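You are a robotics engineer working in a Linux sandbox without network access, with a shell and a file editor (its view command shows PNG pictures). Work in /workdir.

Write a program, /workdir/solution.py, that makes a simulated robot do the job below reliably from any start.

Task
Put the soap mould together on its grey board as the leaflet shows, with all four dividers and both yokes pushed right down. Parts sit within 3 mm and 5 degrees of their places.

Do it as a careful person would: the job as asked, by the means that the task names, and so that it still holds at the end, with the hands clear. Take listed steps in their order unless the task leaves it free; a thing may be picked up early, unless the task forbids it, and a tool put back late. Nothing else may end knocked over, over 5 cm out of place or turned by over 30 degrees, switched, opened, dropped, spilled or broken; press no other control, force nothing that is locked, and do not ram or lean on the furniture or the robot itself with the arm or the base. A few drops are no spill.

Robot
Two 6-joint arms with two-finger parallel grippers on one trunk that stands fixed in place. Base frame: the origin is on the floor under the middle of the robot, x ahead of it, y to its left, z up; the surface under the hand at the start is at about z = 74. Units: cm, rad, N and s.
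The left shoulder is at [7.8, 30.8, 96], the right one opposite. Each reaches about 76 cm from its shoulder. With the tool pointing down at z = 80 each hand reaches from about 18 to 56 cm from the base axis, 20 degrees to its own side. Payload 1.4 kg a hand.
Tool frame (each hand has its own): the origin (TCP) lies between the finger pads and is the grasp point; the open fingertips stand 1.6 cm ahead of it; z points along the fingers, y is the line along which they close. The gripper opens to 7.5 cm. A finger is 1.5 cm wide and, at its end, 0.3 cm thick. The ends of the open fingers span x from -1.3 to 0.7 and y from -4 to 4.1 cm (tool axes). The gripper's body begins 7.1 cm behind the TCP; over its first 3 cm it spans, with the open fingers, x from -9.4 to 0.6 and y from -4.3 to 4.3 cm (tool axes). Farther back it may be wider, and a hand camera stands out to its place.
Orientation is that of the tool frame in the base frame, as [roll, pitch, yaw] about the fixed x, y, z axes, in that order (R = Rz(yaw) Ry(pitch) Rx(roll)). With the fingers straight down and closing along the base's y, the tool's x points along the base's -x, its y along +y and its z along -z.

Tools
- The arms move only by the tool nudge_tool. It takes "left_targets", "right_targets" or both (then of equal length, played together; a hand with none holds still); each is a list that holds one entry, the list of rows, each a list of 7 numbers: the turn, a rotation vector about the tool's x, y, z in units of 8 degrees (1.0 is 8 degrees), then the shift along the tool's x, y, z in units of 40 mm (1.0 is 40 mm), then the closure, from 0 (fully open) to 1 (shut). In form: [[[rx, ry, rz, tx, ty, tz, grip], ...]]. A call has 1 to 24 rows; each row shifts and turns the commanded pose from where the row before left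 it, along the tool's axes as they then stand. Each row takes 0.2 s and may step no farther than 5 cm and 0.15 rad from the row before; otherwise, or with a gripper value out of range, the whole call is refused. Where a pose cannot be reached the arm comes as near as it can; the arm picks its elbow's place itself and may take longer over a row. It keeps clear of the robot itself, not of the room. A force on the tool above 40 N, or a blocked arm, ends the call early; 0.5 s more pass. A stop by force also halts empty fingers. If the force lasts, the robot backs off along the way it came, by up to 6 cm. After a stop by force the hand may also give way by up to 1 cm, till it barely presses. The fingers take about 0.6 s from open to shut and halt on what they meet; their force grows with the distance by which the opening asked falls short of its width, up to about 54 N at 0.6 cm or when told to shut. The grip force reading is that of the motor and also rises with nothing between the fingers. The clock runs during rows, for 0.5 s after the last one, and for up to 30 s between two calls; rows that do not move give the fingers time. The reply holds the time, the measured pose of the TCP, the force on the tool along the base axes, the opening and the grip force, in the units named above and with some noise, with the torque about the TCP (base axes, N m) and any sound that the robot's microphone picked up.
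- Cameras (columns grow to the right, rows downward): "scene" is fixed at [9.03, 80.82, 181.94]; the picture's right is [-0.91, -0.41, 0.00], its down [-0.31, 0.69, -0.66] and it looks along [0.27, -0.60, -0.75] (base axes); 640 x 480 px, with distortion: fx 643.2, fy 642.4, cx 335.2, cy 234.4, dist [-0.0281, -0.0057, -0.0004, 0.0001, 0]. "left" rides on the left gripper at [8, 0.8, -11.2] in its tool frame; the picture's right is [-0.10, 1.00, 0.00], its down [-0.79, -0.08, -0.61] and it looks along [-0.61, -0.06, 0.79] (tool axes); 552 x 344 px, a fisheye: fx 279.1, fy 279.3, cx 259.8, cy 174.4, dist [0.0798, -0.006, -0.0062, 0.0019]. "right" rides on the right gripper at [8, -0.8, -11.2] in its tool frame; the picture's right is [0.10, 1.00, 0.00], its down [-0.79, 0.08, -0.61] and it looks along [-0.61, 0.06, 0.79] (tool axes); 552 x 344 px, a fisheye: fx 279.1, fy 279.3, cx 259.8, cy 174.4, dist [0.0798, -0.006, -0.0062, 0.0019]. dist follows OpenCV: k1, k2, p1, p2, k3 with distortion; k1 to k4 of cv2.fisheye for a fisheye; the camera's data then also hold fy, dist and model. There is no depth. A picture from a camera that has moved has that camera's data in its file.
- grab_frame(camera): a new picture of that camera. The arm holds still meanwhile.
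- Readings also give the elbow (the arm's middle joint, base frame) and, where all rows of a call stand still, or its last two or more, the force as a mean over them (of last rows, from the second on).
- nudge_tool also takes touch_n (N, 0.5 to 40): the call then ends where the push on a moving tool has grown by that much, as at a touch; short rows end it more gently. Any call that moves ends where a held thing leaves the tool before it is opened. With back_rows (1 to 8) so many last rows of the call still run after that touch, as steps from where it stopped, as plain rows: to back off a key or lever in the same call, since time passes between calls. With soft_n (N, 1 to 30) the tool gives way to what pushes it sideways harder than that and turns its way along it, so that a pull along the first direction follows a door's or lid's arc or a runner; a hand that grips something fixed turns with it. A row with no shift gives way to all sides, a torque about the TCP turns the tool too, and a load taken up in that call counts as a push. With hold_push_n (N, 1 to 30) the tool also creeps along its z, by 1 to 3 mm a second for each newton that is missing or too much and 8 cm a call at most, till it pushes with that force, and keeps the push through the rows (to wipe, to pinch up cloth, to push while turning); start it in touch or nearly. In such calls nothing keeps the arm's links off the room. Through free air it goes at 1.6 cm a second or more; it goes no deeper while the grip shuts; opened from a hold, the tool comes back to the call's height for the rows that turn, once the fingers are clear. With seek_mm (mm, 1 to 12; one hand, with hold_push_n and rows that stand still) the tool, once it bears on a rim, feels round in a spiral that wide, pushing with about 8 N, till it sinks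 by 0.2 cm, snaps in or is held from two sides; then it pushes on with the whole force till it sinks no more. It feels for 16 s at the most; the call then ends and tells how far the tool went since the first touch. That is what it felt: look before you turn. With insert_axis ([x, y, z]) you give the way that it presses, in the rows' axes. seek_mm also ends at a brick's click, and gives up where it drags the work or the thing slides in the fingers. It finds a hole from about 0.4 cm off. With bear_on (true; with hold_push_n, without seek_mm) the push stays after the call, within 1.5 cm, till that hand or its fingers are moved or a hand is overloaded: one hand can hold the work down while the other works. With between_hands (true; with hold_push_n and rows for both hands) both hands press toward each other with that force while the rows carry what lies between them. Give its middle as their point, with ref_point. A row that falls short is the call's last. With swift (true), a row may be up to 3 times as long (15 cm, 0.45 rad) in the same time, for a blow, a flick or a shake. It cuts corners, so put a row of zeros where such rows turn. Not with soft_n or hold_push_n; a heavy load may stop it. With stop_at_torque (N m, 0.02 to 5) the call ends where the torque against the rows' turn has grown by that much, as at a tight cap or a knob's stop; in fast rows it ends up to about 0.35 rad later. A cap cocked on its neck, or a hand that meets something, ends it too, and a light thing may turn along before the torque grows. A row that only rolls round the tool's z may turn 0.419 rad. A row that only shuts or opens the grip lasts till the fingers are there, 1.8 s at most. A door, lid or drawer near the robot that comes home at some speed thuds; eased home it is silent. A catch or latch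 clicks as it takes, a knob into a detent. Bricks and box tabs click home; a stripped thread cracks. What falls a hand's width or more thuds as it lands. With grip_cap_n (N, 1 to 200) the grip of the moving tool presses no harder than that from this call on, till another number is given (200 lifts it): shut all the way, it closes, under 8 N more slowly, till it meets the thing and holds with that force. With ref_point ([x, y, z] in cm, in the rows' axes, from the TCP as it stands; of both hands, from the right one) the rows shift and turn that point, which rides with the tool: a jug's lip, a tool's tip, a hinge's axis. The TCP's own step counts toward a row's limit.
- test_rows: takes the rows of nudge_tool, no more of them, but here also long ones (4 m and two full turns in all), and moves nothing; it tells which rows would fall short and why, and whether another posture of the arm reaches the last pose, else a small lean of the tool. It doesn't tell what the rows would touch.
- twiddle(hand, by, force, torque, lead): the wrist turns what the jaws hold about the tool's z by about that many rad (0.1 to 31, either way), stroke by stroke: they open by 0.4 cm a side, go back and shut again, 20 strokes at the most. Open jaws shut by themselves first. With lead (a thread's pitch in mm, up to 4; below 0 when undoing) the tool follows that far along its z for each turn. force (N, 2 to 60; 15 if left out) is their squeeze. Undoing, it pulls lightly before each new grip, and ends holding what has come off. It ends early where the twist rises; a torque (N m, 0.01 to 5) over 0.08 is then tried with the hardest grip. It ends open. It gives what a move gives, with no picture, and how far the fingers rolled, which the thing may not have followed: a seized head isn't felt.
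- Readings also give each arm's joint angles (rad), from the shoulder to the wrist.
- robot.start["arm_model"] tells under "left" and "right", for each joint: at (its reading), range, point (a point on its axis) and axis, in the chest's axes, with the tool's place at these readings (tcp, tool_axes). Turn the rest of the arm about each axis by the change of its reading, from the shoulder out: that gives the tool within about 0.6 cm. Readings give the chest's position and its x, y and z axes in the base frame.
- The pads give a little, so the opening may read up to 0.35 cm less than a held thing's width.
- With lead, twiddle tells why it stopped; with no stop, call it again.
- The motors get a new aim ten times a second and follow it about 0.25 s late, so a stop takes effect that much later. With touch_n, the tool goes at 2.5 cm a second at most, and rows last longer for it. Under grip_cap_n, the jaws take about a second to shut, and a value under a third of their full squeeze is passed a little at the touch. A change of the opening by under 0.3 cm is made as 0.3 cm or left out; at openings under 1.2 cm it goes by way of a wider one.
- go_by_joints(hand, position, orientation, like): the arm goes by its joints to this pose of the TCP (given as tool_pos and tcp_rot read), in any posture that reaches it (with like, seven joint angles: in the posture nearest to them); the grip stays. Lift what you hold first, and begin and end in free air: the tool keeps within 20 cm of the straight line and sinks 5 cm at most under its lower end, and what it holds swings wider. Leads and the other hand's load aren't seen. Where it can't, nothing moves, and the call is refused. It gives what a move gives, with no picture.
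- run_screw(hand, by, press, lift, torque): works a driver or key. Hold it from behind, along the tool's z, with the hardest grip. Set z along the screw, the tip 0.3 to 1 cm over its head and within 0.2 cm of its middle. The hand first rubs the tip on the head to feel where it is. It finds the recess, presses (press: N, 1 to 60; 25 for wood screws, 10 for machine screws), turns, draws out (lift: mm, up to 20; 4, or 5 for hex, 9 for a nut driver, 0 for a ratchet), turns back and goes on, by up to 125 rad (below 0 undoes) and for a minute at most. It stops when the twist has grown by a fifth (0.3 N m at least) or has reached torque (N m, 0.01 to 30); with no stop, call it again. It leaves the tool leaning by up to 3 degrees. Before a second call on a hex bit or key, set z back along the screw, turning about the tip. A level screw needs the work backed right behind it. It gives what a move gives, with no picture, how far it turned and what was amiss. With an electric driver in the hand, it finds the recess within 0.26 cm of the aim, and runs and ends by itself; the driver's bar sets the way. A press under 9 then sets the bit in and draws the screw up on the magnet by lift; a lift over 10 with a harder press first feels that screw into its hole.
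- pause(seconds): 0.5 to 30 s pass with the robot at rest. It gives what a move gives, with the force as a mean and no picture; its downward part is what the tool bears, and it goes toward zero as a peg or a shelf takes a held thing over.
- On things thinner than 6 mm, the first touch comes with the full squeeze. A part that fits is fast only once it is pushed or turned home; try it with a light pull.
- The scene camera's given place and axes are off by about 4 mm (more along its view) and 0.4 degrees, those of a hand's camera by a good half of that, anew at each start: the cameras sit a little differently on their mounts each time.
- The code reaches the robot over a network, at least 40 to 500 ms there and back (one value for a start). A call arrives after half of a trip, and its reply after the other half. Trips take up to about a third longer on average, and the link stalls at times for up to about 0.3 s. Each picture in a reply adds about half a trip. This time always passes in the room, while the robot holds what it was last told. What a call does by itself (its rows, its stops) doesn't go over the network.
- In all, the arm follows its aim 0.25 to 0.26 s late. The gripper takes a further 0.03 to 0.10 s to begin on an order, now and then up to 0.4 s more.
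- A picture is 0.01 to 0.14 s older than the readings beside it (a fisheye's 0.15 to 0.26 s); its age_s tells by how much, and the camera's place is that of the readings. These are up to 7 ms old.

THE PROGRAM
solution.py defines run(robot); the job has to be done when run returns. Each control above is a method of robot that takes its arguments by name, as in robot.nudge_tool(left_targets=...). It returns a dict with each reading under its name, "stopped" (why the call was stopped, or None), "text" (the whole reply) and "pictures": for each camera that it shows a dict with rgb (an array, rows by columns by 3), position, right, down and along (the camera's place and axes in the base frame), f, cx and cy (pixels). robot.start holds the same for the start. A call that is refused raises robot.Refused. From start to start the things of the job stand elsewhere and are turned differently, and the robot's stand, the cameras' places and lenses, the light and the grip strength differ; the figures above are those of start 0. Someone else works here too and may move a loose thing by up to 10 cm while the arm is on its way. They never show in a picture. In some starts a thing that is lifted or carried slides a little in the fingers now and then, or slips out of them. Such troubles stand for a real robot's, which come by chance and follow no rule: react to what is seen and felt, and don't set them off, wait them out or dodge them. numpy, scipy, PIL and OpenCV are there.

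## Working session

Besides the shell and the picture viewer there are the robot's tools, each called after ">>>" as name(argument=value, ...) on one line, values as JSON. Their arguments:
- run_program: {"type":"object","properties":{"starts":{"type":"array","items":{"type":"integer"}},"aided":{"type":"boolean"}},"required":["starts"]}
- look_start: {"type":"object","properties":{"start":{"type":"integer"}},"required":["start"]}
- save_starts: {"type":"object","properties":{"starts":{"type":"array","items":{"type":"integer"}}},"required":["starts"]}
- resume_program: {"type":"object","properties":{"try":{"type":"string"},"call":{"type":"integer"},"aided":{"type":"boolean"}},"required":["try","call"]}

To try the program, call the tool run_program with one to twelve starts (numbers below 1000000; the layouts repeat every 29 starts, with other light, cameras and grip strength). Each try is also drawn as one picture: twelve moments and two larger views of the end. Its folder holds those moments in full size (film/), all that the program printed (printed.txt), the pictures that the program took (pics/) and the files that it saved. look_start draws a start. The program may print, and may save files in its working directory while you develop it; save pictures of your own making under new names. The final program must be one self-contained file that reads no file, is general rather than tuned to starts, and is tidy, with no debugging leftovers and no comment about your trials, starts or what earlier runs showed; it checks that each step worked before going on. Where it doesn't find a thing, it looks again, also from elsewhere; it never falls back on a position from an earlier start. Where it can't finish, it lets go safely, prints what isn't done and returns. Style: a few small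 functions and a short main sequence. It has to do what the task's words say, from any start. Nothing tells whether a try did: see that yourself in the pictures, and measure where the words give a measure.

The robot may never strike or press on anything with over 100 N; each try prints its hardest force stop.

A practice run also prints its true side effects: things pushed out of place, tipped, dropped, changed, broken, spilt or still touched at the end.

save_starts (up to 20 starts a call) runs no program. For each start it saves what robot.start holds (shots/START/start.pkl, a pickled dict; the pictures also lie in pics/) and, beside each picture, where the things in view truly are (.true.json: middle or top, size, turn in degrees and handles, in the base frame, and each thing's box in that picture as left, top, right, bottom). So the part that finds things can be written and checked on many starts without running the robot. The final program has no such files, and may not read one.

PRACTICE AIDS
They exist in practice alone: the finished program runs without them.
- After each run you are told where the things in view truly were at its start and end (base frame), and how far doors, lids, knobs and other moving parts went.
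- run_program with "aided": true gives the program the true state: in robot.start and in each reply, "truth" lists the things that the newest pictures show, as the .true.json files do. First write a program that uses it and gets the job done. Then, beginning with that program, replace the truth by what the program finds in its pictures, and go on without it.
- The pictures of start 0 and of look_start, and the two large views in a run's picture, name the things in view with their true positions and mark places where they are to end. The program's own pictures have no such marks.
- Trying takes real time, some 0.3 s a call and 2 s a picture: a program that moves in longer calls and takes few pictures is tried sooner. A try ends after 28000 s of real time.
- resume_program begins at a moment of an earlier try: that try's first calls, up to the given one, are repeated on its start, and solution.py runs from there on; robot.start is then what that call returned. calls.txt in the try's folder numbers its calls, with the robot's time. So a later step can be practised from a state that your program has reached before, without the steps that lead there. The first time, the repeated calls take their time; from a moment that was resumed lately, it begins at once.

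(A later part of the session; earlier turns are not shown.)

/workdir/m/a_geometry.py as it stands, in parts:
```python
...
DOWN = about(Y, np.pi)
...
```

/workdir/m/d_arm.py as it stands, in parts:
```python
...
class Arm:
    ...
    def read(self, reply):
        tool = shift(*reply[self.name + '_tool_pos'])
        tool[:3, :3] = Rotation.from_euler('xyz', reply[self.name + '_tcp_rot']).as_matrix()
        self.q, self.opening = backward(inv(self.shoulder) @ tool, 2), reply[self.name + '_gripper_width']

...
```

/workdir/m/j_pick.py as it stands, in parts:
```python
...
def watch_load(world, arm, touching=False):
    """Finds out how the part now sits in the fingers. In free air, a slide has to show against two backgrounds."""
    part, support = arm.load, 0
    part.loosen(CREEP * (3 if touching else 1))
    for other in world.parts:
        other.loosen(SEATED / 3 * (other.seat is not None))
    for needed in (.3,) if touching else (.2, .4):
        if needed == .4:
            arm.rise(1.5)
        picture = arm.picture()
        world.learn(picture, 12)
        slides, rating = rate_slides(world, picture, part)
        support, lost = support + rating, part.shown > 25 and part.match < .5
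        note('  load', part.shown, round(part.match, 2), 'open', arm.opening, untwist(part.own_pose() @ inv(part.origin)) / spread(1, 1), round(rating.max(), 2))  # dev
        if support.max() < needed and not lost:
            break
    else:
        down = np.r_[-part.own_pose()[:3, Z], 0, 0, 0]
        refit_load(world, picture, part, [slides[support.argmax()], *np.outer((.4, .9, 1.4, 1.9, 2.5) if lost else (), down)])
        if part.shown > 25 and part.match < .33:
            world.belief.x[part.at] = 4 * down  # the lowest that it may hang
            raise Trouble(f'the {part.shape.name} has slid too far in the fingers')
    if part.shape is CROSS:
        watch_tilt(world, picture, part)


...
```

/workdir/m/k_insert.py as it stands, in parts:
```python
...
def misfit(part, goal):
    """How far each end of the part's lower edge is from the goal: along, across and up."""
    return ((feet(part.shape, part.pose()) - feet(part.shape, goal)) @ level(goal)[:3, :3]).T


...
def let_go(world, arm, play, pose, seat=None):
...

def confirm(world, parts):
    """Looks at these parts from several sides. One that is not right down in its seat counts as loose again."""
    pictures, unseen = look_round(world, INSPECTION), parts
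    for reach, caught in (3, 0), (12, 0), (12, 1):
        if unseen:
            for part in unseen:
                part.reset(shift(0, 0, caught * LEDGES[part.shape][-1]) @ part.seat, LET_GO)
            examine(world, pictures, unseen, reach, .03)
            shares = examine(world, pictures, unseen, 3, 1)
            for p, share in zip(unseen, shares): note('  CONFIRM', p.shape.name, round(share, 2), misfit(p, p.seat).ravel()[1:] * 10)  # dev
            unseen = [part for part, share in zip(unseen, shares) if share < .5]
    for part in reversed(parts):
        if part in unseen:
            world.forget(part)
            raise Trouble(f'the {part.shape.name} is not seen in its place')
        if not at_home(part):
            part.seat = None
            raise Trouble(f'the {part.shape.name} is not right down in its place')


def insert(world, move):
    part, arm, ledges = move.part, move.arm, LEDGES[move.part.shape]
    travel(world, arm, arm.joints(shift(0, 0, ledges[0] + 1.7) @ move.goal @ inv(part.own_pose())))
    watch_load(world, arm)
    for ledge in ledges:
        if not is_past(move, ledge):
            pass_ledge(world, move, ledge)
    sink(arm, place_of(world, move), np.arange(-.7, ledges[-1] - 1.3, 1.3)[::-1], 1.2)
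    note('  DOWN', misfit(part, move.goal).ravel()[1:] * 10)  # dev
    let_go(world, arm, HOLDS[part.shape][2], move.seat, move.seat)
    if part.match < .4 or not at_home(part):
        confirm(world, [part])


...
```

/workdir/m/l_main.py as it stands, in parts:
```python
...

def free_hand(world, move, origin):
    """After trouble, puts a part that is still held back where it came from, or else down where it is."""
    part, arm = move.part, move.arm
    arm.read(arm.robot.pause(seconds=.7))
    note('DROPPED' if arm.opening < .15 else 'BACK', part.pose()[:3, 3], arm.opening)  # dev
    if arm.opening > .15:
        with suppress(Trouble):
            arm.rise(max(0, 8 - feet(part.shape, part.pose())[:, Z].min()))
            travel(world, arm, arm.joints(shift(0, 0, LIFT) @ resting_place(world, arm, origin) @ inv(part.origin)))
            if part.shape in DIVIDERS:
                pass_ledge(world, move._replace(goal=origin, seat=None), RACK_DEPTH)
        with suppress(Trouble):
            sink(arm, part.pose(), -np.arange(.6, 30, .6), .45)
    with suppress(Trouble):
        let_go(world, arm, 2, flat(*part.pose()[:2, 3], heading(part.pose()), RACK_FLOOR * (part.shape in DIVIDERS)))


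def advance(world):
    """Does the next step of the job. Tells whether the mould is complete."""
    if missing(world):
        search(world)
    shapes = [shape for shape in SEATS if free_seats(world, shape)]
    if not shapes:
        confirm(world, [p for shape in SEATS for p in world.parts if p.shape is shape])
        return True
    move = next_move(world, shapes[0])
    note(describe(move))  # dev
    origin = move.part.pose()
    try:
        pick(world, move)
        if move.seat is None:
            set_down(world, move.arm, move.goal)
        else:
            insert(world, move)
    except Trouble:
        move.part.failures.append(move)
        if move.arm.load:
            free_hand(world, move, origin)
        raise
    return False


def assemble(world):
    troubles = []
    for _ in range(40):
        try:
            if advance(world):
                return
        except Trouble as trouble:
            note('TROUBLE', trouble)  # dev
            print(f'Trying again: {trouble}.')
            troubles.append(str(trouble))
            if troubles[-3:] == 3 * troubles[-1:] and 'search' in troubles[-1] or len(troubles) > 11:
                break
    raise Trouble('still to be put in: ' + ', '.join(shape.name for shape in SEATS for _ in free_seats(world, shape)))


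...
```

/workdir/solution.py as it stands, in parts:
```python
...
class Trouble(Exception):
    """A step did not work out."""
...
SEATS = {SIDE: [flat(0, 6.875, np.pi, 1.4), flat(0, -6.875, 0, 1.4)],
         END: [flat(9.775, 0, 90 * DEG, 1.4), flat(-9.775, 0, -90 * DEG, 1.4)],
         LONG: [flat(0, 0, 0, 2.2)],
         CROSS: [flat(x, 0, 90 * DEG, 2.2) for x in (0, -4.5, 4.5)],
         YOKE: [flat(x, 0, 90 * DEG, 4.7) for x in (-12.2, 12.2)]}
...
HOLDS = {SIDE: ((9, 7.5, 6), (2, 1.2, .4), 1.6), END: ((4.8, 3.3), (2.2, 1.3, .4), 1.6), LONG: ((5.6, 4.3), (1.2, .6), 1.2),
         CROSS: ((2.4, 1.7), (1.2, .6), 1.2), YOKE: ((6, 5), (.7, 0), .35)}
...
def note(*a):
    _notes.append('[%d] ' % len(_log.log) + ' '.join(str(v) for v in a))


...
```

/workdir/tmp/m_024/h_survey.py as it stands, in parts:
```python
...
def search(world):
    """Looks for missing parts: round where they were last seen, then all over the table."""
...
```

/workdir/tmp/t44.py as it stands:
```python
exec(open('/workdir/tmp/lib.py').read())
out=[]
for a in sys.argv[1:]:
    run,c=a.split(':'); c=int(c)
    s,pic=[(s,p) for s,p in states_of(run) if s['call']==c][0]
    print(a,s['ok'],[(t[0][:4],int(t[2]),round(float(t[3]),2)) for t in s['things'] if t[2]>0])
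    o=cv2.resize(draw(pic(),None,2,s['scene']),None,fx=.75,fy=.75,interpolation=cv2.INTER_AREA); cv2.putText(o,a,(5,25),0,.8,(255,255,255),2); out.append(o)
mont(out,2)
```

```bash
cd /workdir; sed -n '/^\[1[6-9][0-9]\]/p;/^\[2[0-9][0-9]\]/p' runs/026_start135/notes.txt | cut -c1-150 | head -90; echo; grep -n "load\|SLID\|TROUBLE\|MOVE" runs/026_start132/notes.txt | cut -c1-130 | head -50
```

```text
[161]   load 50.0 0.9 open 1.33 [-0.05 -0.    0.06  0.15 -0.46  0.36] 0.01
[162]     miss [ 1.97  2.71  3.   56.84 57.37]
[163]     miss [ 0.1   0.75  0.57 61.45 61.69]
[164]     miss [ 2.7   1.89  1.9  55.06 56.17]
[165]     miss [ 1.93  2.05  1.81 55.03 55.89]
[167]   load 49.0 0.9 open 1.33 [-0.04 -0.01  0.04  0.14 -0.58  0.4 ] 0.04
[167]     SEEN [ 2.82  1.58  1.41 54.81 55.57]
[168]     miss [-0.4   0.78  0.72 60.92 61.1 ]
[169]     miss [ 0.25 -1.6  -1.03 61.18 61.12]
[170]     miss [-1.13 -1.26 -1.45 61.34 61.  ]
[171]     miss [-0.56 -1.25 -0.79 59.77 59.7 ]
[173]   load 40.0 0.92 open 1.33 [-0.03 -0.01  0.03  0.13 -0.55  0.41] 0.0
[173]     SEEN [-0.11 -1.56 -1.07 59.52 59.57]
[174]     miss [ 1.02  0.26 -0.27 56.06 56.35]
[175]     miss [ 1.01  2.4   2.26 54.33 54.97]
[176]     miss [ 0.95 -1.04 -0.44 60.06 60.34]
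[177]     miss [-1.26 -0.5  -0.92 61.88 61.4 ]
[179]   load 37.0 0.97 open 1.33 [-0.03 -0.01  0.03  0.12 -0.53  0.41] 0.0
[179]     SEEN [-1.16 -0.93 -1.33 61.9  61.49]
[180]   sink 4.85 [-0.61 -0.06  0.34 51.42 50.82]
[181]   sink 4.2 [-0.78  0.15 -0.12 44.43 44.1 ]
[183]   load 35.0 1.0 open 1.33 [-0.02 -0.01  0.02  0.11 -0.56  0.43] 0.06
[183]   DIP 5.5 [-0.32  0.16 -0.08 44.78 44.39] 0 0
[184]   sink 3.2 [-0.5   1.05  1.17 33.6  32.96]
[185]   sink 1.9 [ 0.14 -0.19  0.14 22.4  22.02]
[186]   sink 0.6 [-0.87  0.53  0.55  9.3   9.04]
[187]   sink -0.7 [ 0.45 -1.7  -1.26  0.98  0.48]
[187]   DOWN [-0.05 -1.77 -0.55  0.98  0.48]
[191]   LEFT side 175.0 0.92 [ 0.95  0.4   0.08 -0.19 -0.06  0.14]
[191]   LEFT side 210.0 0.82 [ 0.22 -1.08 -0.18 -0.37 -0.06  0.07]
[191]   LEFT end 71.0 0.97 [-0.33  0.1   0.18  0.02 -0.07  0.42]
[191]   LEFT end 71.0 0.7 [ 0.09 -0.13  0.02  0.21  0.13  0.03]
[191] MOVE long divider R5.6/15 c2
[194]   seen 191.0 0.85 [-0.    0.02  0.01 -0.03  0.02  0.13]
[195]   down [-0.11  0.03 -0.28 -0.13 -0.21 -0.14]
[199]   load 73.0 1.0 open 0.33 [-0.06  0.    0.02  0.38 -0.24  0.1 ] 0.0
[202]   load 73.0 0.34 open 0.33 [-0.07  0.    0.02  0.34 -0.28  0.08] 0.06
[205]   load 73.0 0.37 open 0.33 [-0.07  0.01  0.01  0.31 -0.29  0.06] 0.04
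[205]   SLID [-0.18  0.    0.12 -0.08 -0.15 -0.06] 6 69.0 0.42
[207]     miss [ 49.17 -10.73  -1.56  85.11 113.7 ]
[209]     miss [ 52.88 -11.08  -0.52  79.03 108.49]
[211]     miss [ 54.82 -11.34   0.99  76.16 106.1 ]
[213]     miss [ 57.01 -11.29   0.4   71.7  102.57]
[215]   load 69.0 0.03 open 0.33 [-0.25  0.01  0.13  0.23 -0.46  0.  ] 0.0
[218]   load 69.0 0.12 open 0.33 [-0.25  0.01  0.12  0.21 -0.47  0.01] 0.01
[218]   SLID [ 0.02  0.01 -0.86 -0.07  0.66  0.01] 6 65.0 0.46
[218]     SEEN [ 54.09  -8.29   3.59  91.8  119.63]
[220]     miss [ 53.92 -13.31  -1.7   76.81 107.32]
[222]     miss [ 54.62 -13.19  -0.03  74.28 105.05]
[224]     miss [ 55.89 -14.1    0.32  71.05 103.2 ]
[226]     miss [ 56.09 -14.96  -0.76  70.02 102.13]
[228]   load 65.0 0.31 open 0.33 [-0.24  0.02 -0.73  0.15  0.19  0.02] 0.04
[231]   load 65.0 0.31 open 0.33 [-0.25  0.02 -0.81  0.12 -0.46  0.01] 0.05
[231]   SLID [-0.05  0.01 -0.42 -0.01  0.75  0.  ] 6 59.0 0.42
[231]     SEEN [ 49.54 -14.38  -1.52  90.6  119.14]
[233]     miss [-13.01   2.22  -1.23  53.06  45.93]
[234]     miss [-13.29   1.11  -0.83  52.03  45.11]
[235]     miss [-8.16  0.77 -1.41 53.68 48.87]
[236]     miss [-9.76 -1.26 -2.39 52.96 47.6 ]
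[238]   load 57.0 0.42 open 0.33 [-0.33  0.03 -1.24  0.11 -0.08  0.02] 0.01
[241]   load 57.0 0.47 open 0.33 [-0.34  0.03 -1.21  0.13 -0.12  0.03] 0.02
[241]   SLID [-0.02  0.   -0.2   0.03  2.61 -0.03] 6 56.0 0.48
[241]     SEEN [-13.29  -2.48  -5.24  72.27  58.41]
[242]   sink 4.05 [-11.33   1.45   0.34  55.3   46.  ]
[244]   load 58.0 0.47 open 0.33 [-0.33  0.04 -1.48  0.16  1.97  0.01] 0.02
[244]   SLID [ 0.06  0.   -0.17  0.01 -0.11 -0.02] 6 60.0 0.48
[244]   DIP 4.7 [-12.58   1.04  -0.13  57.28  49.26] 0 0
[246]     miss [-7.96  1.03 -1.03 56.18 49.77]
[247]     miss [-2.38 -2.66 -2.11 57.54 55.5 ]
[248]     miss [-3.02 -2.01 -2.36 57.04 54.61]
[249]     miss [-4.29  2.08  1.62 55.82 52.6 ]
[251]   load 59.0 0.51 open 0.33 [-0.25  0.04 -1.66  0.18  1.7  -0.03] 0.04
[251]     SEEN [-4.83  1.76  1.28 55.67 52.79]
[252]     miss [-3.69  1.66  0.54 55.61 53.09]
[253]     miss [-3.91  1.32  1.07 54.41 51.84]
[254]     miss [-1.26  1.35  0.28 53.7  53.43]
[255]     miss [-0.86  1.35  0.27 52.3  52.02]
[257]   load 59.0 0.41 open 0.33 [-0.26  0.04 -1.69  0.18  1.51 -0.04] 0.03
[260]   load 60.0 0.42 open 0.33 [-0.26  0.04 -1.71  0.19  1.31 -0.06] 0.06
[260]   SLID [ 0.13  0.   -0.31  0.03  0.58 -0.03] 6 59.0 0.44
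[260]     SEEN [-1.18  0.84  0.02 60.05 61.63]
[261]     miss [-0.36  1.37  0.82 55.54 56.17]
[262]     miss [-0.06  1.1   0.8  55.07 54.43]
[263]     miss [-0.67  0.64  0.29 51.98 51.39]
[264]     miss [-1.3   0.18 -0.19 52.16 52.35]
[266]   load 59.0 0.41 open 0.33 [-0.13  0.05 -2.09  0.23  1.22 -0.11] 0.05
[269]   load 59.0 0.37 open 0.33 [-0.14  0.05 -2.09  0.25  0.95 -0.12] 0.05
[269]   SLID [ 0.05  0.   -0.16  0.04  2.65 -0.02] 6 57.0 0.4
[269]     SEEN [-0.67 -1.86 -1.48 61.46 57.33]
[270]   sink 4.05 [ 1.98 -2.71 -2.63 47.47 47.95]

1:[40] MOVE side L6.0/40 in5 c13
4:[48]   load 104.0 0.88 open 1.54 [ 0.02 -0.    0.01  0.07  0.11 -0.03] 0.0
5:[52]   load 100.0 0.26 open 1.54 [-0.    0.    0.04  0.15  0.14 -0.08] 0.52
6:[55]   load 103.0 0.32 open 1.54 [ 0.    0.    0.04  0.22  0.14 -0.11] 0.44
7:[55]   SLID [ 0.01  0.   -0.11  0.08  2.08 -0.04] 6 95.0 0.54
12:[61]   load 89.0 0.52 open 1.54 [ 0.01  0.01 -0.09  0.33  2.26 -0.16] 0.0
18:[67]   load 92.0 0.55 open 1.54 [ 0.01  0.01 -0.09  0.33  2.27 -0.17] 0.0
24:[73]   load 91.0 0.45 open 1.54 [ 0.01  0.01 -0.08  0.34  2.29 -0.17] 0.01
25:[76]   load 90.0 0.46 open 1.54 [ 0.01  0.01 -0.09  0.34  2.33 -0.16] 0.01
26:[76]   SLID [-0.03  0.    0.02 -0.02 -0.69  0.03] 6 94.0 0.31
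36:[92] TROUBLE the side has slid too far in the fingers
37:[92] MOVE side L9.0/40 in7 c14
42:[106]   load 77.0 0.9 open 1.54 [-0.03 -0.01 -0.03 -0.12  0.31 -0.1 ] 0.03
43:[110]   load 77.0 0.06 open 1.54 [-0.05 -0.01 -0.01 -0.11  0.3  -0.08] 0.42
44:[113]   load 76.0 0.04 open 1.54 [-0.05 -0.01 -0.01 -0.11  0.28 -0.08] 0.43
45:[113]   SLID [ 0.06 -0.    0.33  0.02  3.48 -0.04] 6 132.0 0.33
53:[127] TROUBLE the side has slid too far in the fingers
54:[127] MOVE side L7.5/40 in5 c15
58:[138]   load 85.0 0.75 open 1.54 [ 0.15 -0.01 -0.06 -0.07 -0.39 -0.02] 0.06
59:[141]   load 86.0 0.8 open 1.54 [ 0.16 -0.01 -0.07 -0.05 -0.37  0.  ] 0.12
64:[147]   load 80.0 0.89 open 1.54 [ 0.16 -0.01 -0.08 -0.01 -0.34  0.01] 0.17
70:[153]   load 84.0 0.87 open 1.54 [ 0.16 -0.01 -0.08  0.01 -0.32  0.01] 0.2
76:[159]   load 72.0 0.83 open 1.54 [ 0.16 -0.01 -0.07  0.03 -0.27  0.01] 0.16
79:[163]   load 63.0 0.75 open 1.54 [ 0.17 -0.   -0.07  0.05 -0.27  0.02] 0.23
84:[168] MOVE side L9.0/15 c1
88:[179]   load 48.0 0.9 open 1.54 [ 0.03 -0.01 -0.09 -0.22 -0.16 -0.28] 0.0
89:[183]   load 48.0 0.88 open 1.54 [ 0.01 -0.01 -0.1  -0.33 -0.38 -0.29] 0.0
94:[189]   load 48.0 0.83 open 1.54 [ 0.01 -0.   -0.09 -0.43 -0.41 -0.27] 0.0
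98:[193]   load 47.0 0.85 open 1.54 [ 0.   -0.   -0.09 -0.5  -0.43 -0.25] 0.0
102:[197]   load 47.0 0.87 open 1.54 [-0.    0.   -0.08 -0.57 -0.46 -0.24] 0.0
105:[201]   load 49.0 0.9 open 1.54 [-0.01  0.01 -0.08 -0.61 -0.53 -0.22] 0.0
111:[206] MOVE end R4.8/10 c1
115:[218]   load 43.0 1.0 open 1.3 [ 0.01  0.01  0.03 -0.29  0.17  0.14] 0.0
116:[222]   load 43.0 0.86 open 1.3 [ 0.02  0.01  0.04 -0.24  0.27  0.12] 0.0
121:[228]   load 41.0 0.76 open 1.3 [ 0.02  0.01  0.05 -0.22  0.32  0.12] 0.07
127:[234]   load 38.0 0.79 open 1.3 [ 0.02  0.01  0.06 -0.2   0.36  0.13] 0.0
133:[240]   load 51.0 0.8 open 1.3 [ 0.01  0.01  0.06 -0.13  0.42  0.18] 0.0
137:[244]   load 45.0 0.69 open 1.3 [ 0.01  0.01  0.06 -0.07  0.43  0.21] 0.01
147:[252] MOVE end R4.8/25 t10 c5
150:[260]   load 51.0 0.88 open 1.3 [-0.03  0.01 -0.04  0.15 -0.27  0.08] 0.01
151:[264]   load 48.0 0.94 open 1.3 [-0.01  0.01 -0.07  0.04 -0.55  0.16] 0.0
166:[281] TROUBLE forced end
167:[281] MOVE end R3.3/25 c4
170:[289]   load 28.0 0.96 open 1.3 [-0.1   0.    0.02 -0.19 -0.06 -0.04] 0.15
171:[293]   load 24.0 0.92 open 1.3 [-0.09 -0.   -0.   -0.14  0.8  -0.  ] 0.01
176:[299]   load 23.0 0.91 open 1.3 [-0.09 -0.   -0.01 -0.12  0.83  0.04] 0.09
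181:[304]   load 23.0 0.91 open 1.3 [-0.09 -0.   -0.02 -0.1   0.85  0.07] 0.09
184:[307]   load 23.0 0.91 open 1.3 [-0.09 -0.   -0.02 -0.07  0.8   0.11] 0.02
187:[310]   load 20.0 0.8 open 1.3 [-0.07  0.   -0.03 -0.02  0.96  0.14] 0.02
193:[317]   load 28.0 0.86 open 1.3 [-0.08  0.   -0.04  0.01  0.79  0.18] 0.0
```

```bash
cd /workdir; python3 tmp/t44.py 026_start135:199 026_start135:202 026_start132:52 026_start132:76 026_start132:110 026_start100:75
```

```text
026_start135:199 True [('boar', 119, 0.8), ('plat', 59, 1.0), ('side', 22, 1.0), ('side', 289, 0.9), ('end', 144, 0.62), ('long', 73, 1.0), ('cros', 217, 0.81), ('cros', 189, 0.69), ('cros', 208, 0.8)]
026_start135:202 True [('plat', 130, 0.22), ('side', 181, 0.75), ('side', 155, 0.5), ('end', 68, 0.01), ('long', 73, 0.34), ('yoke', 180, 0.83)]
026_start132:52 True [('boar', 370, 0.62), ('plat', 185, 0.76), ('side', 100, 0.26), ('end', 18, 0.44), ('long', 28, 0.14), ('yoke', 109, 0.83)]
026_start132:76 True [('boar', 325, 0.5), ('plat', 186, 0.76), ('side', 90, 0.46), ('end', 73, 0.85), ('long', 61, 0.46), ('yoke', 95, 0.99)]
026_start132:110 True [('boar', 312, 0.67), ('plat', 181, 0.75), ('side', 77, 0.06), ('end', 9, 0.56), ('end', 80, 0.79), ('long', 43, 0.35), ('yoke', 63, 0.94)]
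026_start100:75 True [('boar', 363, 0.73), ('plat', 194, 0.76), ('side', 99, 0.06), ('end', 39, 0.77), ('end', 191, 0.87), ('long', 64, 0.84), ('cros', 2, 0.0), ('yoke', 169, 0.97)]
```

View /workdir/tmp/a.png

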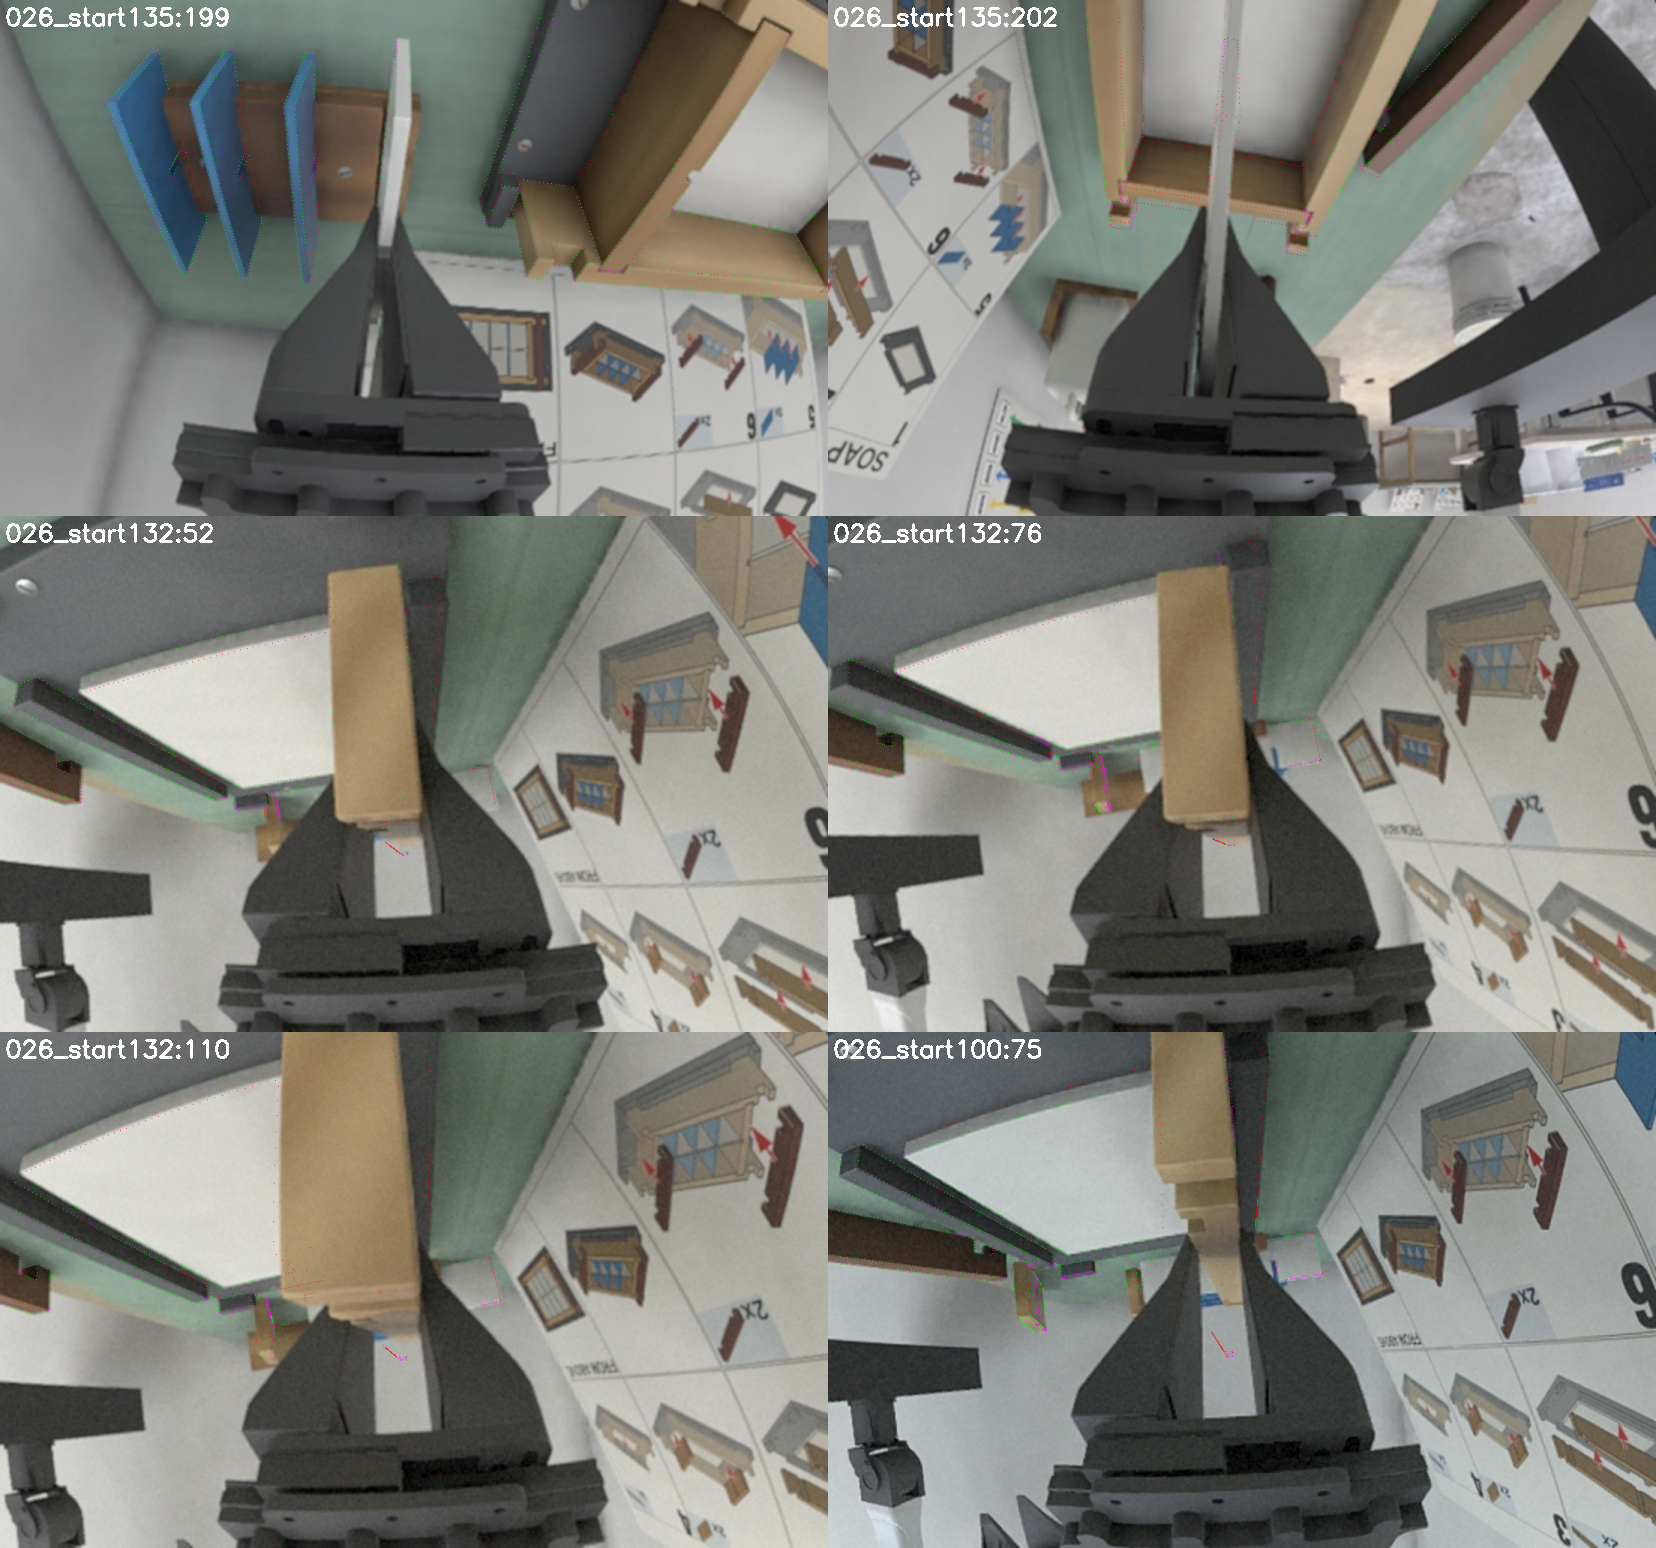

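```bash
cd /workdir; for r in runs/02[0-6]_*; do awk -v r=${r#runs/} '/MOVE/{m=$3" "$4" "$5} /SLID/{s=$0; sub(/.*\] [0-9]+ [0-9.]+ /,"",s); n=split($0,a," "); if (a[n]<0.62) print r, $1, m, "SLID", a[n-1], a[n]} /TROUBLE|DROPPED/{ if ($0 !~ /forced/) print r, $1, m, $2,$3,$4,$5,$6,$7,$8,$9}' $r/notes.txt; done | grep -v "026_start135" | cut -c1-120
```

```text
020_start29 [126] side R9.0/15 t-10 TROUBLE a end is not where it was
020_start29 [177] end R4.8/-5 t-10 TROUBLE a end is not where it was
020_start30 [214] side R9.0/20 c3 TROUBLE a end is not where it was
020_start30 [349] end R4.8/-5 t-20 TROUBLE a end is not where it was
020_start31 [345] end L4.8/30 c5 TROUBLE a end is not where it was
020_start31 [439] end L4.8/5 c1 TROUBLE a end is not where it was
020_start32 [94] side L9.0/10 c3 TROUBLE the left arm does not reach 
020_start34 [158] end L3.3/20 c15* TROUBLE a end is not where it was
020_start34 [255] end L4.8/10 c2 TROUBLE a end is not where it was
020_start34 [575] yoke L6.0/10 shallow TROUBLE a cross divider is not where it
020_start35 [106] end R4.8/-10 c4 TROUBLE a end is not where it was
020_start35 [187] end R4.8/0 t-20 TROUBLE a end is not where it was
020_start35 [504] yoke R6.0/0 shallow TROUBLE the right arm was stopped  
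020_start35 [505] yoke R6.0/0 shallow DROPPED [ -9.64 -15.99 4.32]   
020_start38 [77] side L9.0/15 c4 TROUBLE the left arm does not reach 
020_start42 [107] side L6.0/30 tight TROUBLE the left arm does not reach 
020_start46 [126] end L3.3/25 c4 TROUBLE a end is not where it was
020_start46 [505] yoke R6.0/0 shallow TROUBLE a side is not where it was
020_start52 [170] end R4.8/5 t-10 TROUBLE a end is not where it was
020_start55 [123] side L9.0/0 c1 TROUBLE the left arm does not reach 
021_start61 [292] side L9.0/20 c4 TROUBLE the side does not go in 
021_start61 [550] end R4.8/10 c1 SLID 82.0 0.24
021_start61 [560] end R4.8/10 c1 SLID 87.0 0.24
021_start61 [566] end R4.8/10 c1 SLID 80.0 0.25
021_start61 [572] end R4.8/10 c1 SLID 73.0 0.33
021_start61 [575] end R4.8/10 c1 SLID 82.0 0.35
021_start61 [583] end R4.8/10 c1 SLID 89.0 0.43
021_start61 [590] end R4.8/10 c1 SLID 90.0 0.43
021_start61 [599] end R4.8/10 c1 SLID 90.0 0.49
021_start61 [613] end R4.8/10 c1 SLID 92.0 0.54
021_start61 [629] end R4.8/10 c1 SLID 80.0 0.52
021_start62 [51] side L7.5/45 c10 SLID 82.0 0.4
021_start62 [663] yoke R6.0/10 shallow TROUBLE the side is not where it was
021_start67 [91] side L9.0/5 c1 SLID 105.0 0.54
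021_start67 [432] yoke L6.0/5 shallow TROUBLE the yoke is not where it was
021_start69 [252] end R4.8/-15 c3 SLID 27.0 0.48
021_start69 [535] yoke L6.0/20 t10 TROUBLE the long divider is not where it
021_start71 [370] cross divider R2.4/15 TROUBLE the cross divider is not where it
021_start82 [474] yoke L6.0/20 t20 TROUBLE the cross divider is not where it
021_start82 [497] yoke R6.0/10 shallow DROPPED [ -5.59 -15.97 4.33] 0.0  
021_start82 [499] yoke R6.0/10 shallow TROUBLE the right arm was stopped  
021_start84 [388] yoke L6.0/5 shallow TROUBLE the yoke is not where it was
021_start85 [47] side L7.5/45 c10 TROUBLE the long divider is not where it
021_start85 [66] side L6.0/40 c11 DROPPED [-19.13 -1.63 5.68] 0.0   
021_start85 [68] side L6.0/40 c11 TROUBLE the left arm was stopped  
021_start85 [81] side L7.5/45 c10 TROUBLE the long divider is not where it
021_start85 [648] cross divider R2.4/15 TROUBLE the cross divider is not where it
022_start31 [408] yoke R6.0/5 shallow TROUBLE the yoke is not where it was
022_start61 [432] yoke R6.0/5 c4 TROUBLE the yoke is not where it was
022_start69 [459] yoke L6.0/20 t10 TROUBLE the cross divider is not right down
022_start74 [474] yoke R6.0/10 shallow TROUBLE the yoke is not where it was
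022_start89 [74] side L9.0/30 c4 SLID 55.0 0.49
022_start89 [83] side L9.0/30 c4 SLID 125.0 0.53
022_start89 [87] side L9.0/30 c4 SLID 115.0 0.39
022_start89 [97] side L9.0/30 c4 SLID 52.0 0.25
022_start89 [103] side L9.0/30 c4 DROPPED [-34.77 1.57 3.07] 1.55   
022_start89 [105] side L9.0/30 c4 TROUBLE the side has slid too far in
023_start100 [715] yoke L6.0/15 shallow TROUBLE the yoke is not where it was
023_start101 [417] yoke L6.0/5 shallow TROUBLE the yoke is not where it was
023_start103 [64] side L6.0/40 in5 SLID 78.0 0.4
023_start103 [73] side L6.0/40 in5 SLID 78.0 0.38
023_start103 [82] side L6.0/40 in5 SLID 78.0 0.4
023_start103 [108] side L6.0/40 in5 SLID 41.0 0.34
023_start106 [68] side R6.0/30 in3 SLID 81.0 0.41
023_start106 [77] side R6.0/30 in3 SLID 79.0 0.58
024_start124 [346] yoke L6.0/5 shallow TROUBLE the yoke is not where it was
024_start126 [116] end R4.8/30 t-10 SLID 92.0 0.12
024_start126 [130] end R4.8/30 t-10 TROUBLE the end has slid too far in
024_start126 [210] long divider R5.6/10 SLID 76.0 0.47
024_start129 [171] end R4.8/25 c2 SLID 58.0 0.6
024_start135 [662] cross divider R2.4/20 TROUBLE the cross divider does not go in
024_start135 [705] cross divider R2.4/20 TROUBLE the search did not find every cross
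024_start135 [749] cross divider R2.4/20 TROUBLE the search did not find every cross
024_start135 [793] cross divider R2.4/20 TROUBLE the search did not find every cross
024_start143 [84] side L6.0/40 c10 TROUBLE the yoke is not where it was
024_start143 [381] yoke L6.0/10 shallow TROUBLE the yoke is not where it was
025_start101 [443] cross divider R2.4/10 TROUBLE the cross divider is not where it
025_start122 [406] cross divider R2.4/10 TROUBLE the cross divider is not where it
025_start127 [307] cross divider R2.4/10 TROUBLE the cross divider is not where it
025_start138 [165] end R4.8/5 t-20 SLID 60.0 0.28
025_start138 [183] end R4.8/5 t-20 TROUBLE the end has slid too far in
025_start89 [76] side L6.0/25 c5 TROUBLE the yoke is not where it was
026_start100 [75] side L6.0/40 shallow SLID 107.0 0.12
026_start100 [92] side L6.0/40 shallow TROUBLE the side has slid too far in
026_start126 [175] end R4.8/30 t-10 TROUBLE the search did not find every end
026_start126 [219] end R4.8/30 t-10 TROUBLE the search did not find every end
026_start126 [263] end R4.8/30 t-10 TROUBLE the search did not find every end
026_start132 [55] side L6.0/40 in5 SLID 95.0 0.54
026_start132 [76] side L6.0/40 in5 SLID 94.0 0.31
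026_start132 [92] side L6.0/40 in5 TROUBLE the side has slid too far in
026_start132 [113] side L9.0/40 in7 SLID 132.0 0.33
026_start132 [127] side L9.0/40 in7 TROUBLE the side has slid too far in
026_start138 [306] cross divider R2.4/15 TROUBLE the cross divider is not where itawk: fatal: cannot open file `runs/020_start40/notes.txt' for reading: No such file or directory
```

```bash
cd /workdir; cat > tmp/t60.py <<'E'
import re,glob,collections,numpy as np
D=collections.defaultdict(list); M=collections.defaultdict(list)
for f in sorted(glob.glob('runs/02[2-6]_*/notes.txt')):
    L=open(f).read().split('\n'); sh=None
    for i,l in enumerate(L):
        m=re.match(r'\[\d+\] MOVE (\w+)',l)
        if m: sh=m[1]
        m=re.match(r'\[(\d+)\] +DOWN \[(.*)\]',l)
        if m:
            v=np.array(m[2].split(),float); D[sh].append((round(v[3:].mean(),1),round(v[3:].max(),1),f[5:17],m[1]))
            left=[]
            for k in L[i+1:]:
                if 'LEFT' not in k: break
                if k.split()[2]==sh: left.append(float(re.search(r' ([\d.]+) \[',k)[1]))
            if left: M[sh].append((min(left),f[5:17],m[1]))
for k in D:
    print(k,len(D[k]),sorted(D[k])[::-1][:5]); print('   ',sorted(M[k])[:6], np.percentile([m[0] for m in M[k]],[10,25,50]))
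E
python3 tmp/t60.py; cat tmp/replay3.py; cat tmp/t56.py; cat tmp/t47.py
```

```text
side 99 [(np.float64(5.9), np.float64(7.8), '025_start132', '312'), (np.float64(4.7), np.float64(6.3), '026_start138', '89'), (np.float64(4.4), np.float64(4.5), '023_start103', '109'), (np.float64(3.9), np.float64(5.8), '024_start138', '193'), (np.float64(3.6), np.float64(6.4), '026_start135', '109')]
    [(0.69, '022_start55/', '110'), (0.73, '024_start135', '104'), (0.76, '024_start116', '141'), (0.77, '024_start117', '95'), (0.78, '022_start55/', '78'), (0.78, '026_start116', '149')] [0.82 0.9  0.93]
end 98 [(np.float64(4.3), np.float64(4.4), '025_start89/', '245'), (np.float64(4.2), np.float64(4.3), '025_start132', '444'), (np.float64(2.9), np.float64(3.0), '022_start74/', '236'), (np.float64(1.5), np.float64(1.7), '023_start106', '328'), (np.float64(1.4), np.float64(1.7), '024_start135', '210')]
    [(0.39, '024_start126', '192'), (0.57, '023_start110', '196'), (0.66, '022_start85/', '189'), (0.68, '024_start117', '179'), (0.69, '023_start103', '224'), (0.69, '024_start135', '210')] [0.71 0.75 0.85]
long 49 [(np.float64(23.6), np.float64(24.4), '026_start135', '495'), (np.float64(1.6), np.float64(2.2), '023_start101', '252'), (np.float64(1.3), np.float64(2.1), '022_start62/', '322'), (np.float64(0.5), np.float64(0.8), '024_start135', '251'), (np.float64(0.4), np.float64(0.6), '026_start100', '309')]
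    [(0.42, '026_start135', '495'), (0.82, '022_start62/', '322'), (0.85, '024_start128', '205'), (0.9, '022_start77/', '235'), (0.95, '023_start100', '309'), (0.96, '022_start31/', '227')] [0.958 0.97  0.98 ]
cross 143 [(np.float64(6.8), np.float64(8.0), '023_start100', '544'), (np.float64(5.7), np.float64(6.8), '023_start100', '648'), (np.float64(5.4), np.float64(6.2), '023_start101', '314'), (np.float64(4.5), np.float64(4.7), '022_start30/', '335'), (np.float64(3.7), np.float64(4.4), '025_start101', '567')]
    [(0.0, '022_start69/', '309'), (0.01, '024_start124', '338'), (0.03, '022_start61/', '372'), (0.03, '022_start69/', '351'), (0.65, '025_start138', '502'), (0.66, '026_start138', '349')] [0.69 0.71 0.75]
yoke 93 [(np.float64(1.8), np.float64(2.5), '025_start127', '682'), (np.float64(1.1), np.float64(1.8), '022_start31/', '399'), (np.float64(1.0), np.float64(1.8), '022_start85/', '426'), (np.float64(0.7), np.float64(1.1), '026_start100', '563'), (np.float64(0.6), np.float64(0.6), '025_start127', '621')]
    [(0.6, '023_start108', '404'), (0.62, '024_start116', '427'), (0.64, '022_start55/', '371'), (0.64, '024_start129', '449'), (0.64, '024_start141', '412'), (0.65, '023_start102', '396')] [0.662 0.72  0.81 ]
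"""replay3.py RUN call... : snapshots (world, picture) just before the first learn on these calls"""
import sys,glob,pickle,cv2,os,copy
import numpy as np
RUN=sys.argv[1]; d=f"/workdir/runs/{RUN}"; want=set(map(int,sys.argv[2:]))
src=open(d+'/solution.py').read(); tail=src.split('\n_pass, _forced')
exec(src.split('\n_notes = []')[0]); note=lambda *a:None; describe=lambda m:''
if len(tail)>1: exec('_pass, _forced'+tail[1])
st,L=pickle.load(open(d+'/log.pkl','rb')); fs=[f for f in sorted(glob.glob(d+'/pics/*.png'),key=lambda f:int(f.split('/')[-1].split('_')[0])) if '/000_' not in f]
class R:
    start=st; i=0; k=0; Refused=KeyError
    def __getattr__(s,name):
        if name.startswith('__'): raise AttributeError(name)
        def call(**kw):
            while name!='grab_frame' and L[R.i][0] not in (name,'grab_frame'): R.i+=1
            if name!='grab_frame' and L[R.i][0]=='grab_frame': return L[R.i-1][2]
            n,k,r=L[R.i]; R.i+=1; assert n==name,(R.i,n,name)
            if n=='grab_frame':
                r['pictures'][k['camera']]['rgb']=cv2.imread(fs[R.k])[...,::-1].copy(); R.k+=1
            return r
        return call
_learn=World.learn
def learn(world,picture,*a,**k):
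    if R.i in want:
        want.remove(R.i); rs=[x.robot for x in world.arms]; f=world.field; world.field=None; fl=[p.failures for p in world.parts]
        for x in world.arms: x.robot=None
        for p in world.parts: p.failures=[]
        pickle.dump((world,picture),open(f'/workdir/tmp/snap_{RUN}_{R.i}.pkl','wb')); print('snap',RUN,R.i)
        for p,x in zip(world.parts,fl): p.failures=x
        for x,r in zip(world.arms,rs): x.robot=r
        world.field=f
        if not want: sys.exit()
    return _learn(world,picture,*a,**k)
World.learn=learn
try: run(R())
except Exception as e: print('ERR',RUN,repr(e))
exec(open('/workdir/tmp/lib.py').read())
import re
for d in sorted(glob.glob('runs/02[45]_start*')):
    S=pickle.load(open(d+'/states.pkl','rb')); o=d[5:]+' '
    for k,name in enumerate(('right','left')):
        at=6+k*26+14+np.arange(6); first=[s for s in S if s['arm']==name and any(t[4] for t in s['things'])]
        if not first: continue
        i=[j for j,s in enumerate(S) if s is first[0]][0]
        o+='| %s sd %.2f/%.2f before %.2f after1 %.2f end %.2f m %.2f '%(name[0],S[i-1]['sd'][at[0]],S[i-1]['sd'][at[4]]/DEG,S[i-1]['x'][at[0]],first[2]['x'][at[0]],S[-1]['x'][at[0]],[t[3] for t in first[0]['things'] if t[4]][0])
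    ys=[float(m.split()[1]) for m in re.findall(r'load .*?\[(.*?)\]',open(d+'/notes.txt').read())]
    print(o,'own y',np.percentile(ys,[0,50,100]))
# in-hand estimate against truth, per pick
exec(open('/workdir/tmp/lib.py').read())
NM={'side':'mould side','end':'mould end'}
for d in sorted(sum((glob.glob(f'runs/{a}_start*') for a in sys.argv[1:]),[])):
    run=d.split('/')[1]; s0=int(run.split('start')[1]); B=inv(true_board(s0))
    try: st,L=pickle.load(open(d+'/log.pkl','rb')); S=pickle.load(open(d+'/states.pkl','rb'))
    except: continue
    last={s['call']:s for s in S}; picks=[]; cur=None
    for c,s in last.items():
        held=[t for t in s['things'] if t[4]]
        if not held: cur=None; continue
        t=held[0]; sh=SHAPES[t[0]]; tr=L[c-1][2].get('truth') or []
        mid=put(t[1],np.array([[0,0,sh.height/2]]))[0]
        u=[u for u in tr if u['name']==NM.get(t[0],t[0])]
        if not u: continue
        u=min(u,key=lambda u:length(put(B,np.array([u['centre']]))[0]-mid))
        z=put(t[1],np.array(list(product(*sh.bounds))))[:,2]
        if cur is None: cur=[]; picks.append((t[0],cur))
        cur.append((c,(np.diff(u['foot_top_z'])[0]-np.ptp(z))/(2*sh.half_length)/DEG,mid[2]-put(B,np.array([u['centre']]))[0][2]))
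    for n,cur in picks:
        a=np.array(cur)[min(2,len(cur)-1):]; e=np.median(a[:,1:],0)
        if abs(e[0])>2 or abs(e[1])>.35: print(run,n,cur[0][0],len(cur),e)
```

```bash
cd /workdir; python3 - <<'E'
import re
def sub(f,a,b):
    s=open(f).read(); assert s.count(a)==1,(f,a,s.count(a)); open(f,'w').write(s.replace(a,b))
sub('m/j_pick.py',"if part.shown > 25 and part.match < .33:","if part.shown > 25 and part.match < .45:")
sub('m/k_insert.py',"""    let_go(world, arm, HOLDS[part.shape][2], move.seat, move.seat)
    if part.match < .4 or""","""    if misfit(part, move.goal)[Z].min() > 1:
        raise Trouble(f'the {part.shape.name} does not go right down')
    let_go(world, arm, HOLDS[part.shape][2], move.seat, move.seat)
    if part.match < .55 or""")
sub('m/k_insert.py','''def confirm(world, parts):
    """Looks at these parts from several sides. One that is not right down in its seat counts as loose again."""
''','''def seated(world):
    return [part for shape in SEATS for part in world.parts if part.shape is shape and part.seat is not None]


def confirm(world, parts):
    """Looks at these parts from several sides. One that is not right down in its seat counts as loose again."""
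''')
sub('m/l_main.py',"confirm(world, [p for shape in SEATS for p in world.parts if p.shape is shape])","confirm(world, seated(world))")
sub('m/l_main.py',"""            free_hand(world, move, origin)
        raise
""","""            free_hand(world, move, origin)
            if seated(world):
                confirm(world, seated(world))
        raise
""")
sub('m/l_main.py',"""    troubles = []
    for _ in range(40):
        try:
            if advance(world):
                return
        except Trouble as trouble:
            note('TROUBLE', trouble)  # dev
            print(f'Trying again: {trouble}.')
            troubles.append(str(trouble))
            if troubles[-3:] == 3 * troubles[-1:] and 'search' in troubles[-1] or len(troubles) > 11:
                break
""","""    setbacks = 0
    for _ in range(30):
        try:
            if advance(world):
                return
            setbacks = 0
        except Trouble as trouble:
            note('TROUBLE', trouble)  # dev
            print(f'Setback: {trouble}.')
            setbacks += 1
            if setbacks == 6:
                break
""")
E
grep -n "" runs/026_start126/notes.txt | sed -n '/MOVE end/,+28p' | cut -c1-120 | head -40; sed -n '/_pass, _forced/,$p' runs/026_start126/solution.py
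```

```text
51:[108] MOVE end R4.8/30 t-10 shallow c7
52:[112]   seen 133.0 0.98 [ 0.   -0.1   0.02  0.15  0.02  0.25]
53:[113]   down [ 0.31 -0.01 -0.02 -0.06  0.47 -0.09]
54:[117]   load 82.0 0.99 open 1.33 [ 0.  0.  0.  0. -0.  0.] 0.36
55:[120]   load 82.0 0.93 open 1.33 [-0.09 -0.    0.01  0.2  -0.16 -0.01] 0.0
56:[123]   load 82.0 0.87 open 1.33 [-0.08 -0.    0.01  0.29 -0.13 -0.02] 0.0
57:[124] BACK [ 9.93 -0.27  8.3 ] 1.33
58:[127]   sink -0.6 [-0.33  0.96  1.02 -5.62 -6.01]
59:[128]   sink -1.2 [ 0.42 -0.01  0.18 -6.08 -6.36]
60:[132]   GONE end 97.0 0.030927835051546393
61:[132] TROUBLE forced end
62:[141]   guess 12 end 0.02 [ 9.77 -0.    1.43]
63:[141]   guess 6 end 0.05 [ 9.77 -0.    1.44]
64:[141]   guess 3 end 0.05 [ 9.77 -0.    1.44]
65:[141]   guess 12 end 0.0 [-9.78  0.    1.4 ]
66:[141]   guess 6 end 0.0 [-9.78  0.    1.4 ]
67:[141]   guess 3 end 0.0 [-9.78  0.    1.4 ]
68:[175]   guess 12 end 0.06 [9.78 0.01 1.37]
69:[175]   guess 6 end 0.14 [9.82 0.02 1.33]
70:[175]   guess 3 end 0.12 [9.82 0.02 1.32]
71:[175]   guess 12 end 0.05 [-9.78  0.    1.37]
72:[175]   guess 6 end 0.05 [-9.79  0.    1.36]
73:[175]   guess 3 end 0.05 [-9.79  0.01  1.35]
74:[175] TROUBLE the search did not find every end
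75:[185]   guess 12 end 0.03 [ 9.77 -0.    1.42]
76:[185]   guess 6 end 0.03 [ 9.77 -0.    1.43]
77:[185]   guess 3 end 0.07 [ 9.77 -0.    1.45]
78:[185]   guess 12 end 0.0 [-9.78  0.    1.4 ]
79:[185]   guess 6 end 0.0 [-9.78  0.    1.4 ]
_pass, _forced = pass_ledge, Counter()


def pass_ledge(world, move, ledge):
    sh = move.part.shape
    if move.seat is not None and ledge == LEDGES[sh][0] and (move.tip or sh is CROSS):
        _forced[sh] += 1
        if _forced[sh] == (3 if sh is CROSS else 1):
            raise Trouble('forced ' + sh.name)
    _pass(world, move, ledge)
```

```bash
cd /workdir; ls -t tmp | head -60; ls tmp/*.pkl | head -50 | tr '\n' ' '; cat tmp/t55.py | head -40
```

```text
t60.py
a.png
t56.py
t55.py
snap_025_start101_443.pkl
snap_025_start101_393.pkl
snap_025_start122_406.pkl
snap_025_start127_307.pkl
replay3.py
cross_new.txt
c1.txt
c0.txt
cross_new2.txt
m_024
t54.py
ridge_1.pkl
ridge_0.pkl
t53.py
t52.py
b.png
picks_024_start135.pkl
picks_024_start132.pkl
t51.py
all_new.txt
o1
o0
all_old.txt
t48.py
picks_023_start103.pkl
picks_023_start105.pkl
t50.py
t49.py
m_023
cross_old.txt
picks_023_start91.pkl
picks_021_start61.pkl
picks_021_start69.pkl
picks_021_start85.pkl
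picks_021_start82.pkl
picks_022_start69.pkl
picks_022_start89.pkl
picks_022_start62.pkl
picks_022_start30.pkl
picks_023_start102.pkl
picks_023_start109.pkl
picks_023_start106.pkl
picks_023_start100.pkl
picks_023_start101.pkl
replay2.py
t47.py
t46.py
t45.py
confirm_022_start74.pkl
confirm_022_start42.pkl
confirm_022_start55.pkl
confirm_022_start30.pkl
confirm_022_start31.pkl
confirm_022_start58.pkl
confirm_022_start85.pkl
confirm_022_start77.pkl
tmp/ba.pkl tmp/confirm_022_start30.pkl tmp/confirm_022_start31.pkl tmp/confirm_022_start42.pkl tmp/confirm_022_start55.pkl tmp/confirm_022_start58.pkl tmp/confirm_022_start61.pkl tmp/confirm_022_start62.pkl tmp/confirm_022_start69.pkl tmp/confirm_022_start74.pkl tmp/confirm_022_start77.pkl tmp/confirm_022_start85.pkl tmp/confirm_022_start89.pkl tmp/inhand.pkl tmp/log.pkl tmp/picks_021_start61.pkl tmp/picks_021_start69.pkl tmp/picks_021_start82.pkl tmp/picks_021_start85.pkl tmp/picks_022_start30.pkl tmp/picks_022_start62.pkl tmp/picks_022_start69.pkl tmp/picks_022_start89.pkl tmp/picks_023_start100.pkl tmp/picks_023_start101.pkl tmp/picks_023_start102.pkl tmp/picks_023_start103.pkl tmp/picks_023_start105.pkl tmp/picks_023_start106.pkl tmp/picks_023_start109.pkl tmp/picks_023_start91.pkl tmp/picks_024_start132.pkl tmp/picks_024_start135.pkl tmp/probe.pkl tmp/probe2.pkl tmp/ridge_0.pkl tmp/ridge_1.pkl tmp/snap_025_start101_393.pkl tmp/snap_025_start101_443.pkl tmp/snap_025_start122_406.pkl tmp/snap_025_start127_307.pkl tmp/sup1.pkl tmp/sup2.pkl tmp/truth.pkl tmp/world0.pkl tmp/world11.pkl tmp/world13.pkl tmp/world15.pkl tmp/world18.pkl tmp/world2.pkl exec(open('/workdir/tmp/lib.py').read())
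def note(*a): pass
for f in sorted(glob.glob('tmp/snap_*.pkl')):
    w,pic=pickle.load(open(f,'rb'))
    for t in w.board+w.parts: t.shape=SHAPES[t.shape.name]
    w.learn(pic,20); part=min([p for p in w.parts if p.shown>50 and p.seat is None],key=lambda p:p.match); print(f,part.shape.name,round(part.match,2),end=' ')
    part.loosen(standing(part.shape)/2); known=w.belief.x
    for dy in -.3,-.15,0,.15,.3:
      for reach in 3,6:
        w.belief.x=known.copy(); w.belief.x[part.at[1]]+=dy; w.learn(pic,reach,0); print('%.2f'%part.match,end=' ')
      print('|',end=' ')
    print()
s,p=[(s,p) for s,p in states_of('025_start138') if s['call']==165][-1]; pic=p(); o=draw(pic,None,6,s['scene'])[200:1300,1300:2000]
s,p=[(s,p) for s,p in states_of('025_start138') if s['call']==194][-1]; pic=p(); o2=draw(pic,None,6,s['scene'])[200:1300,1300:2000]
mont([o,o2],2)
```

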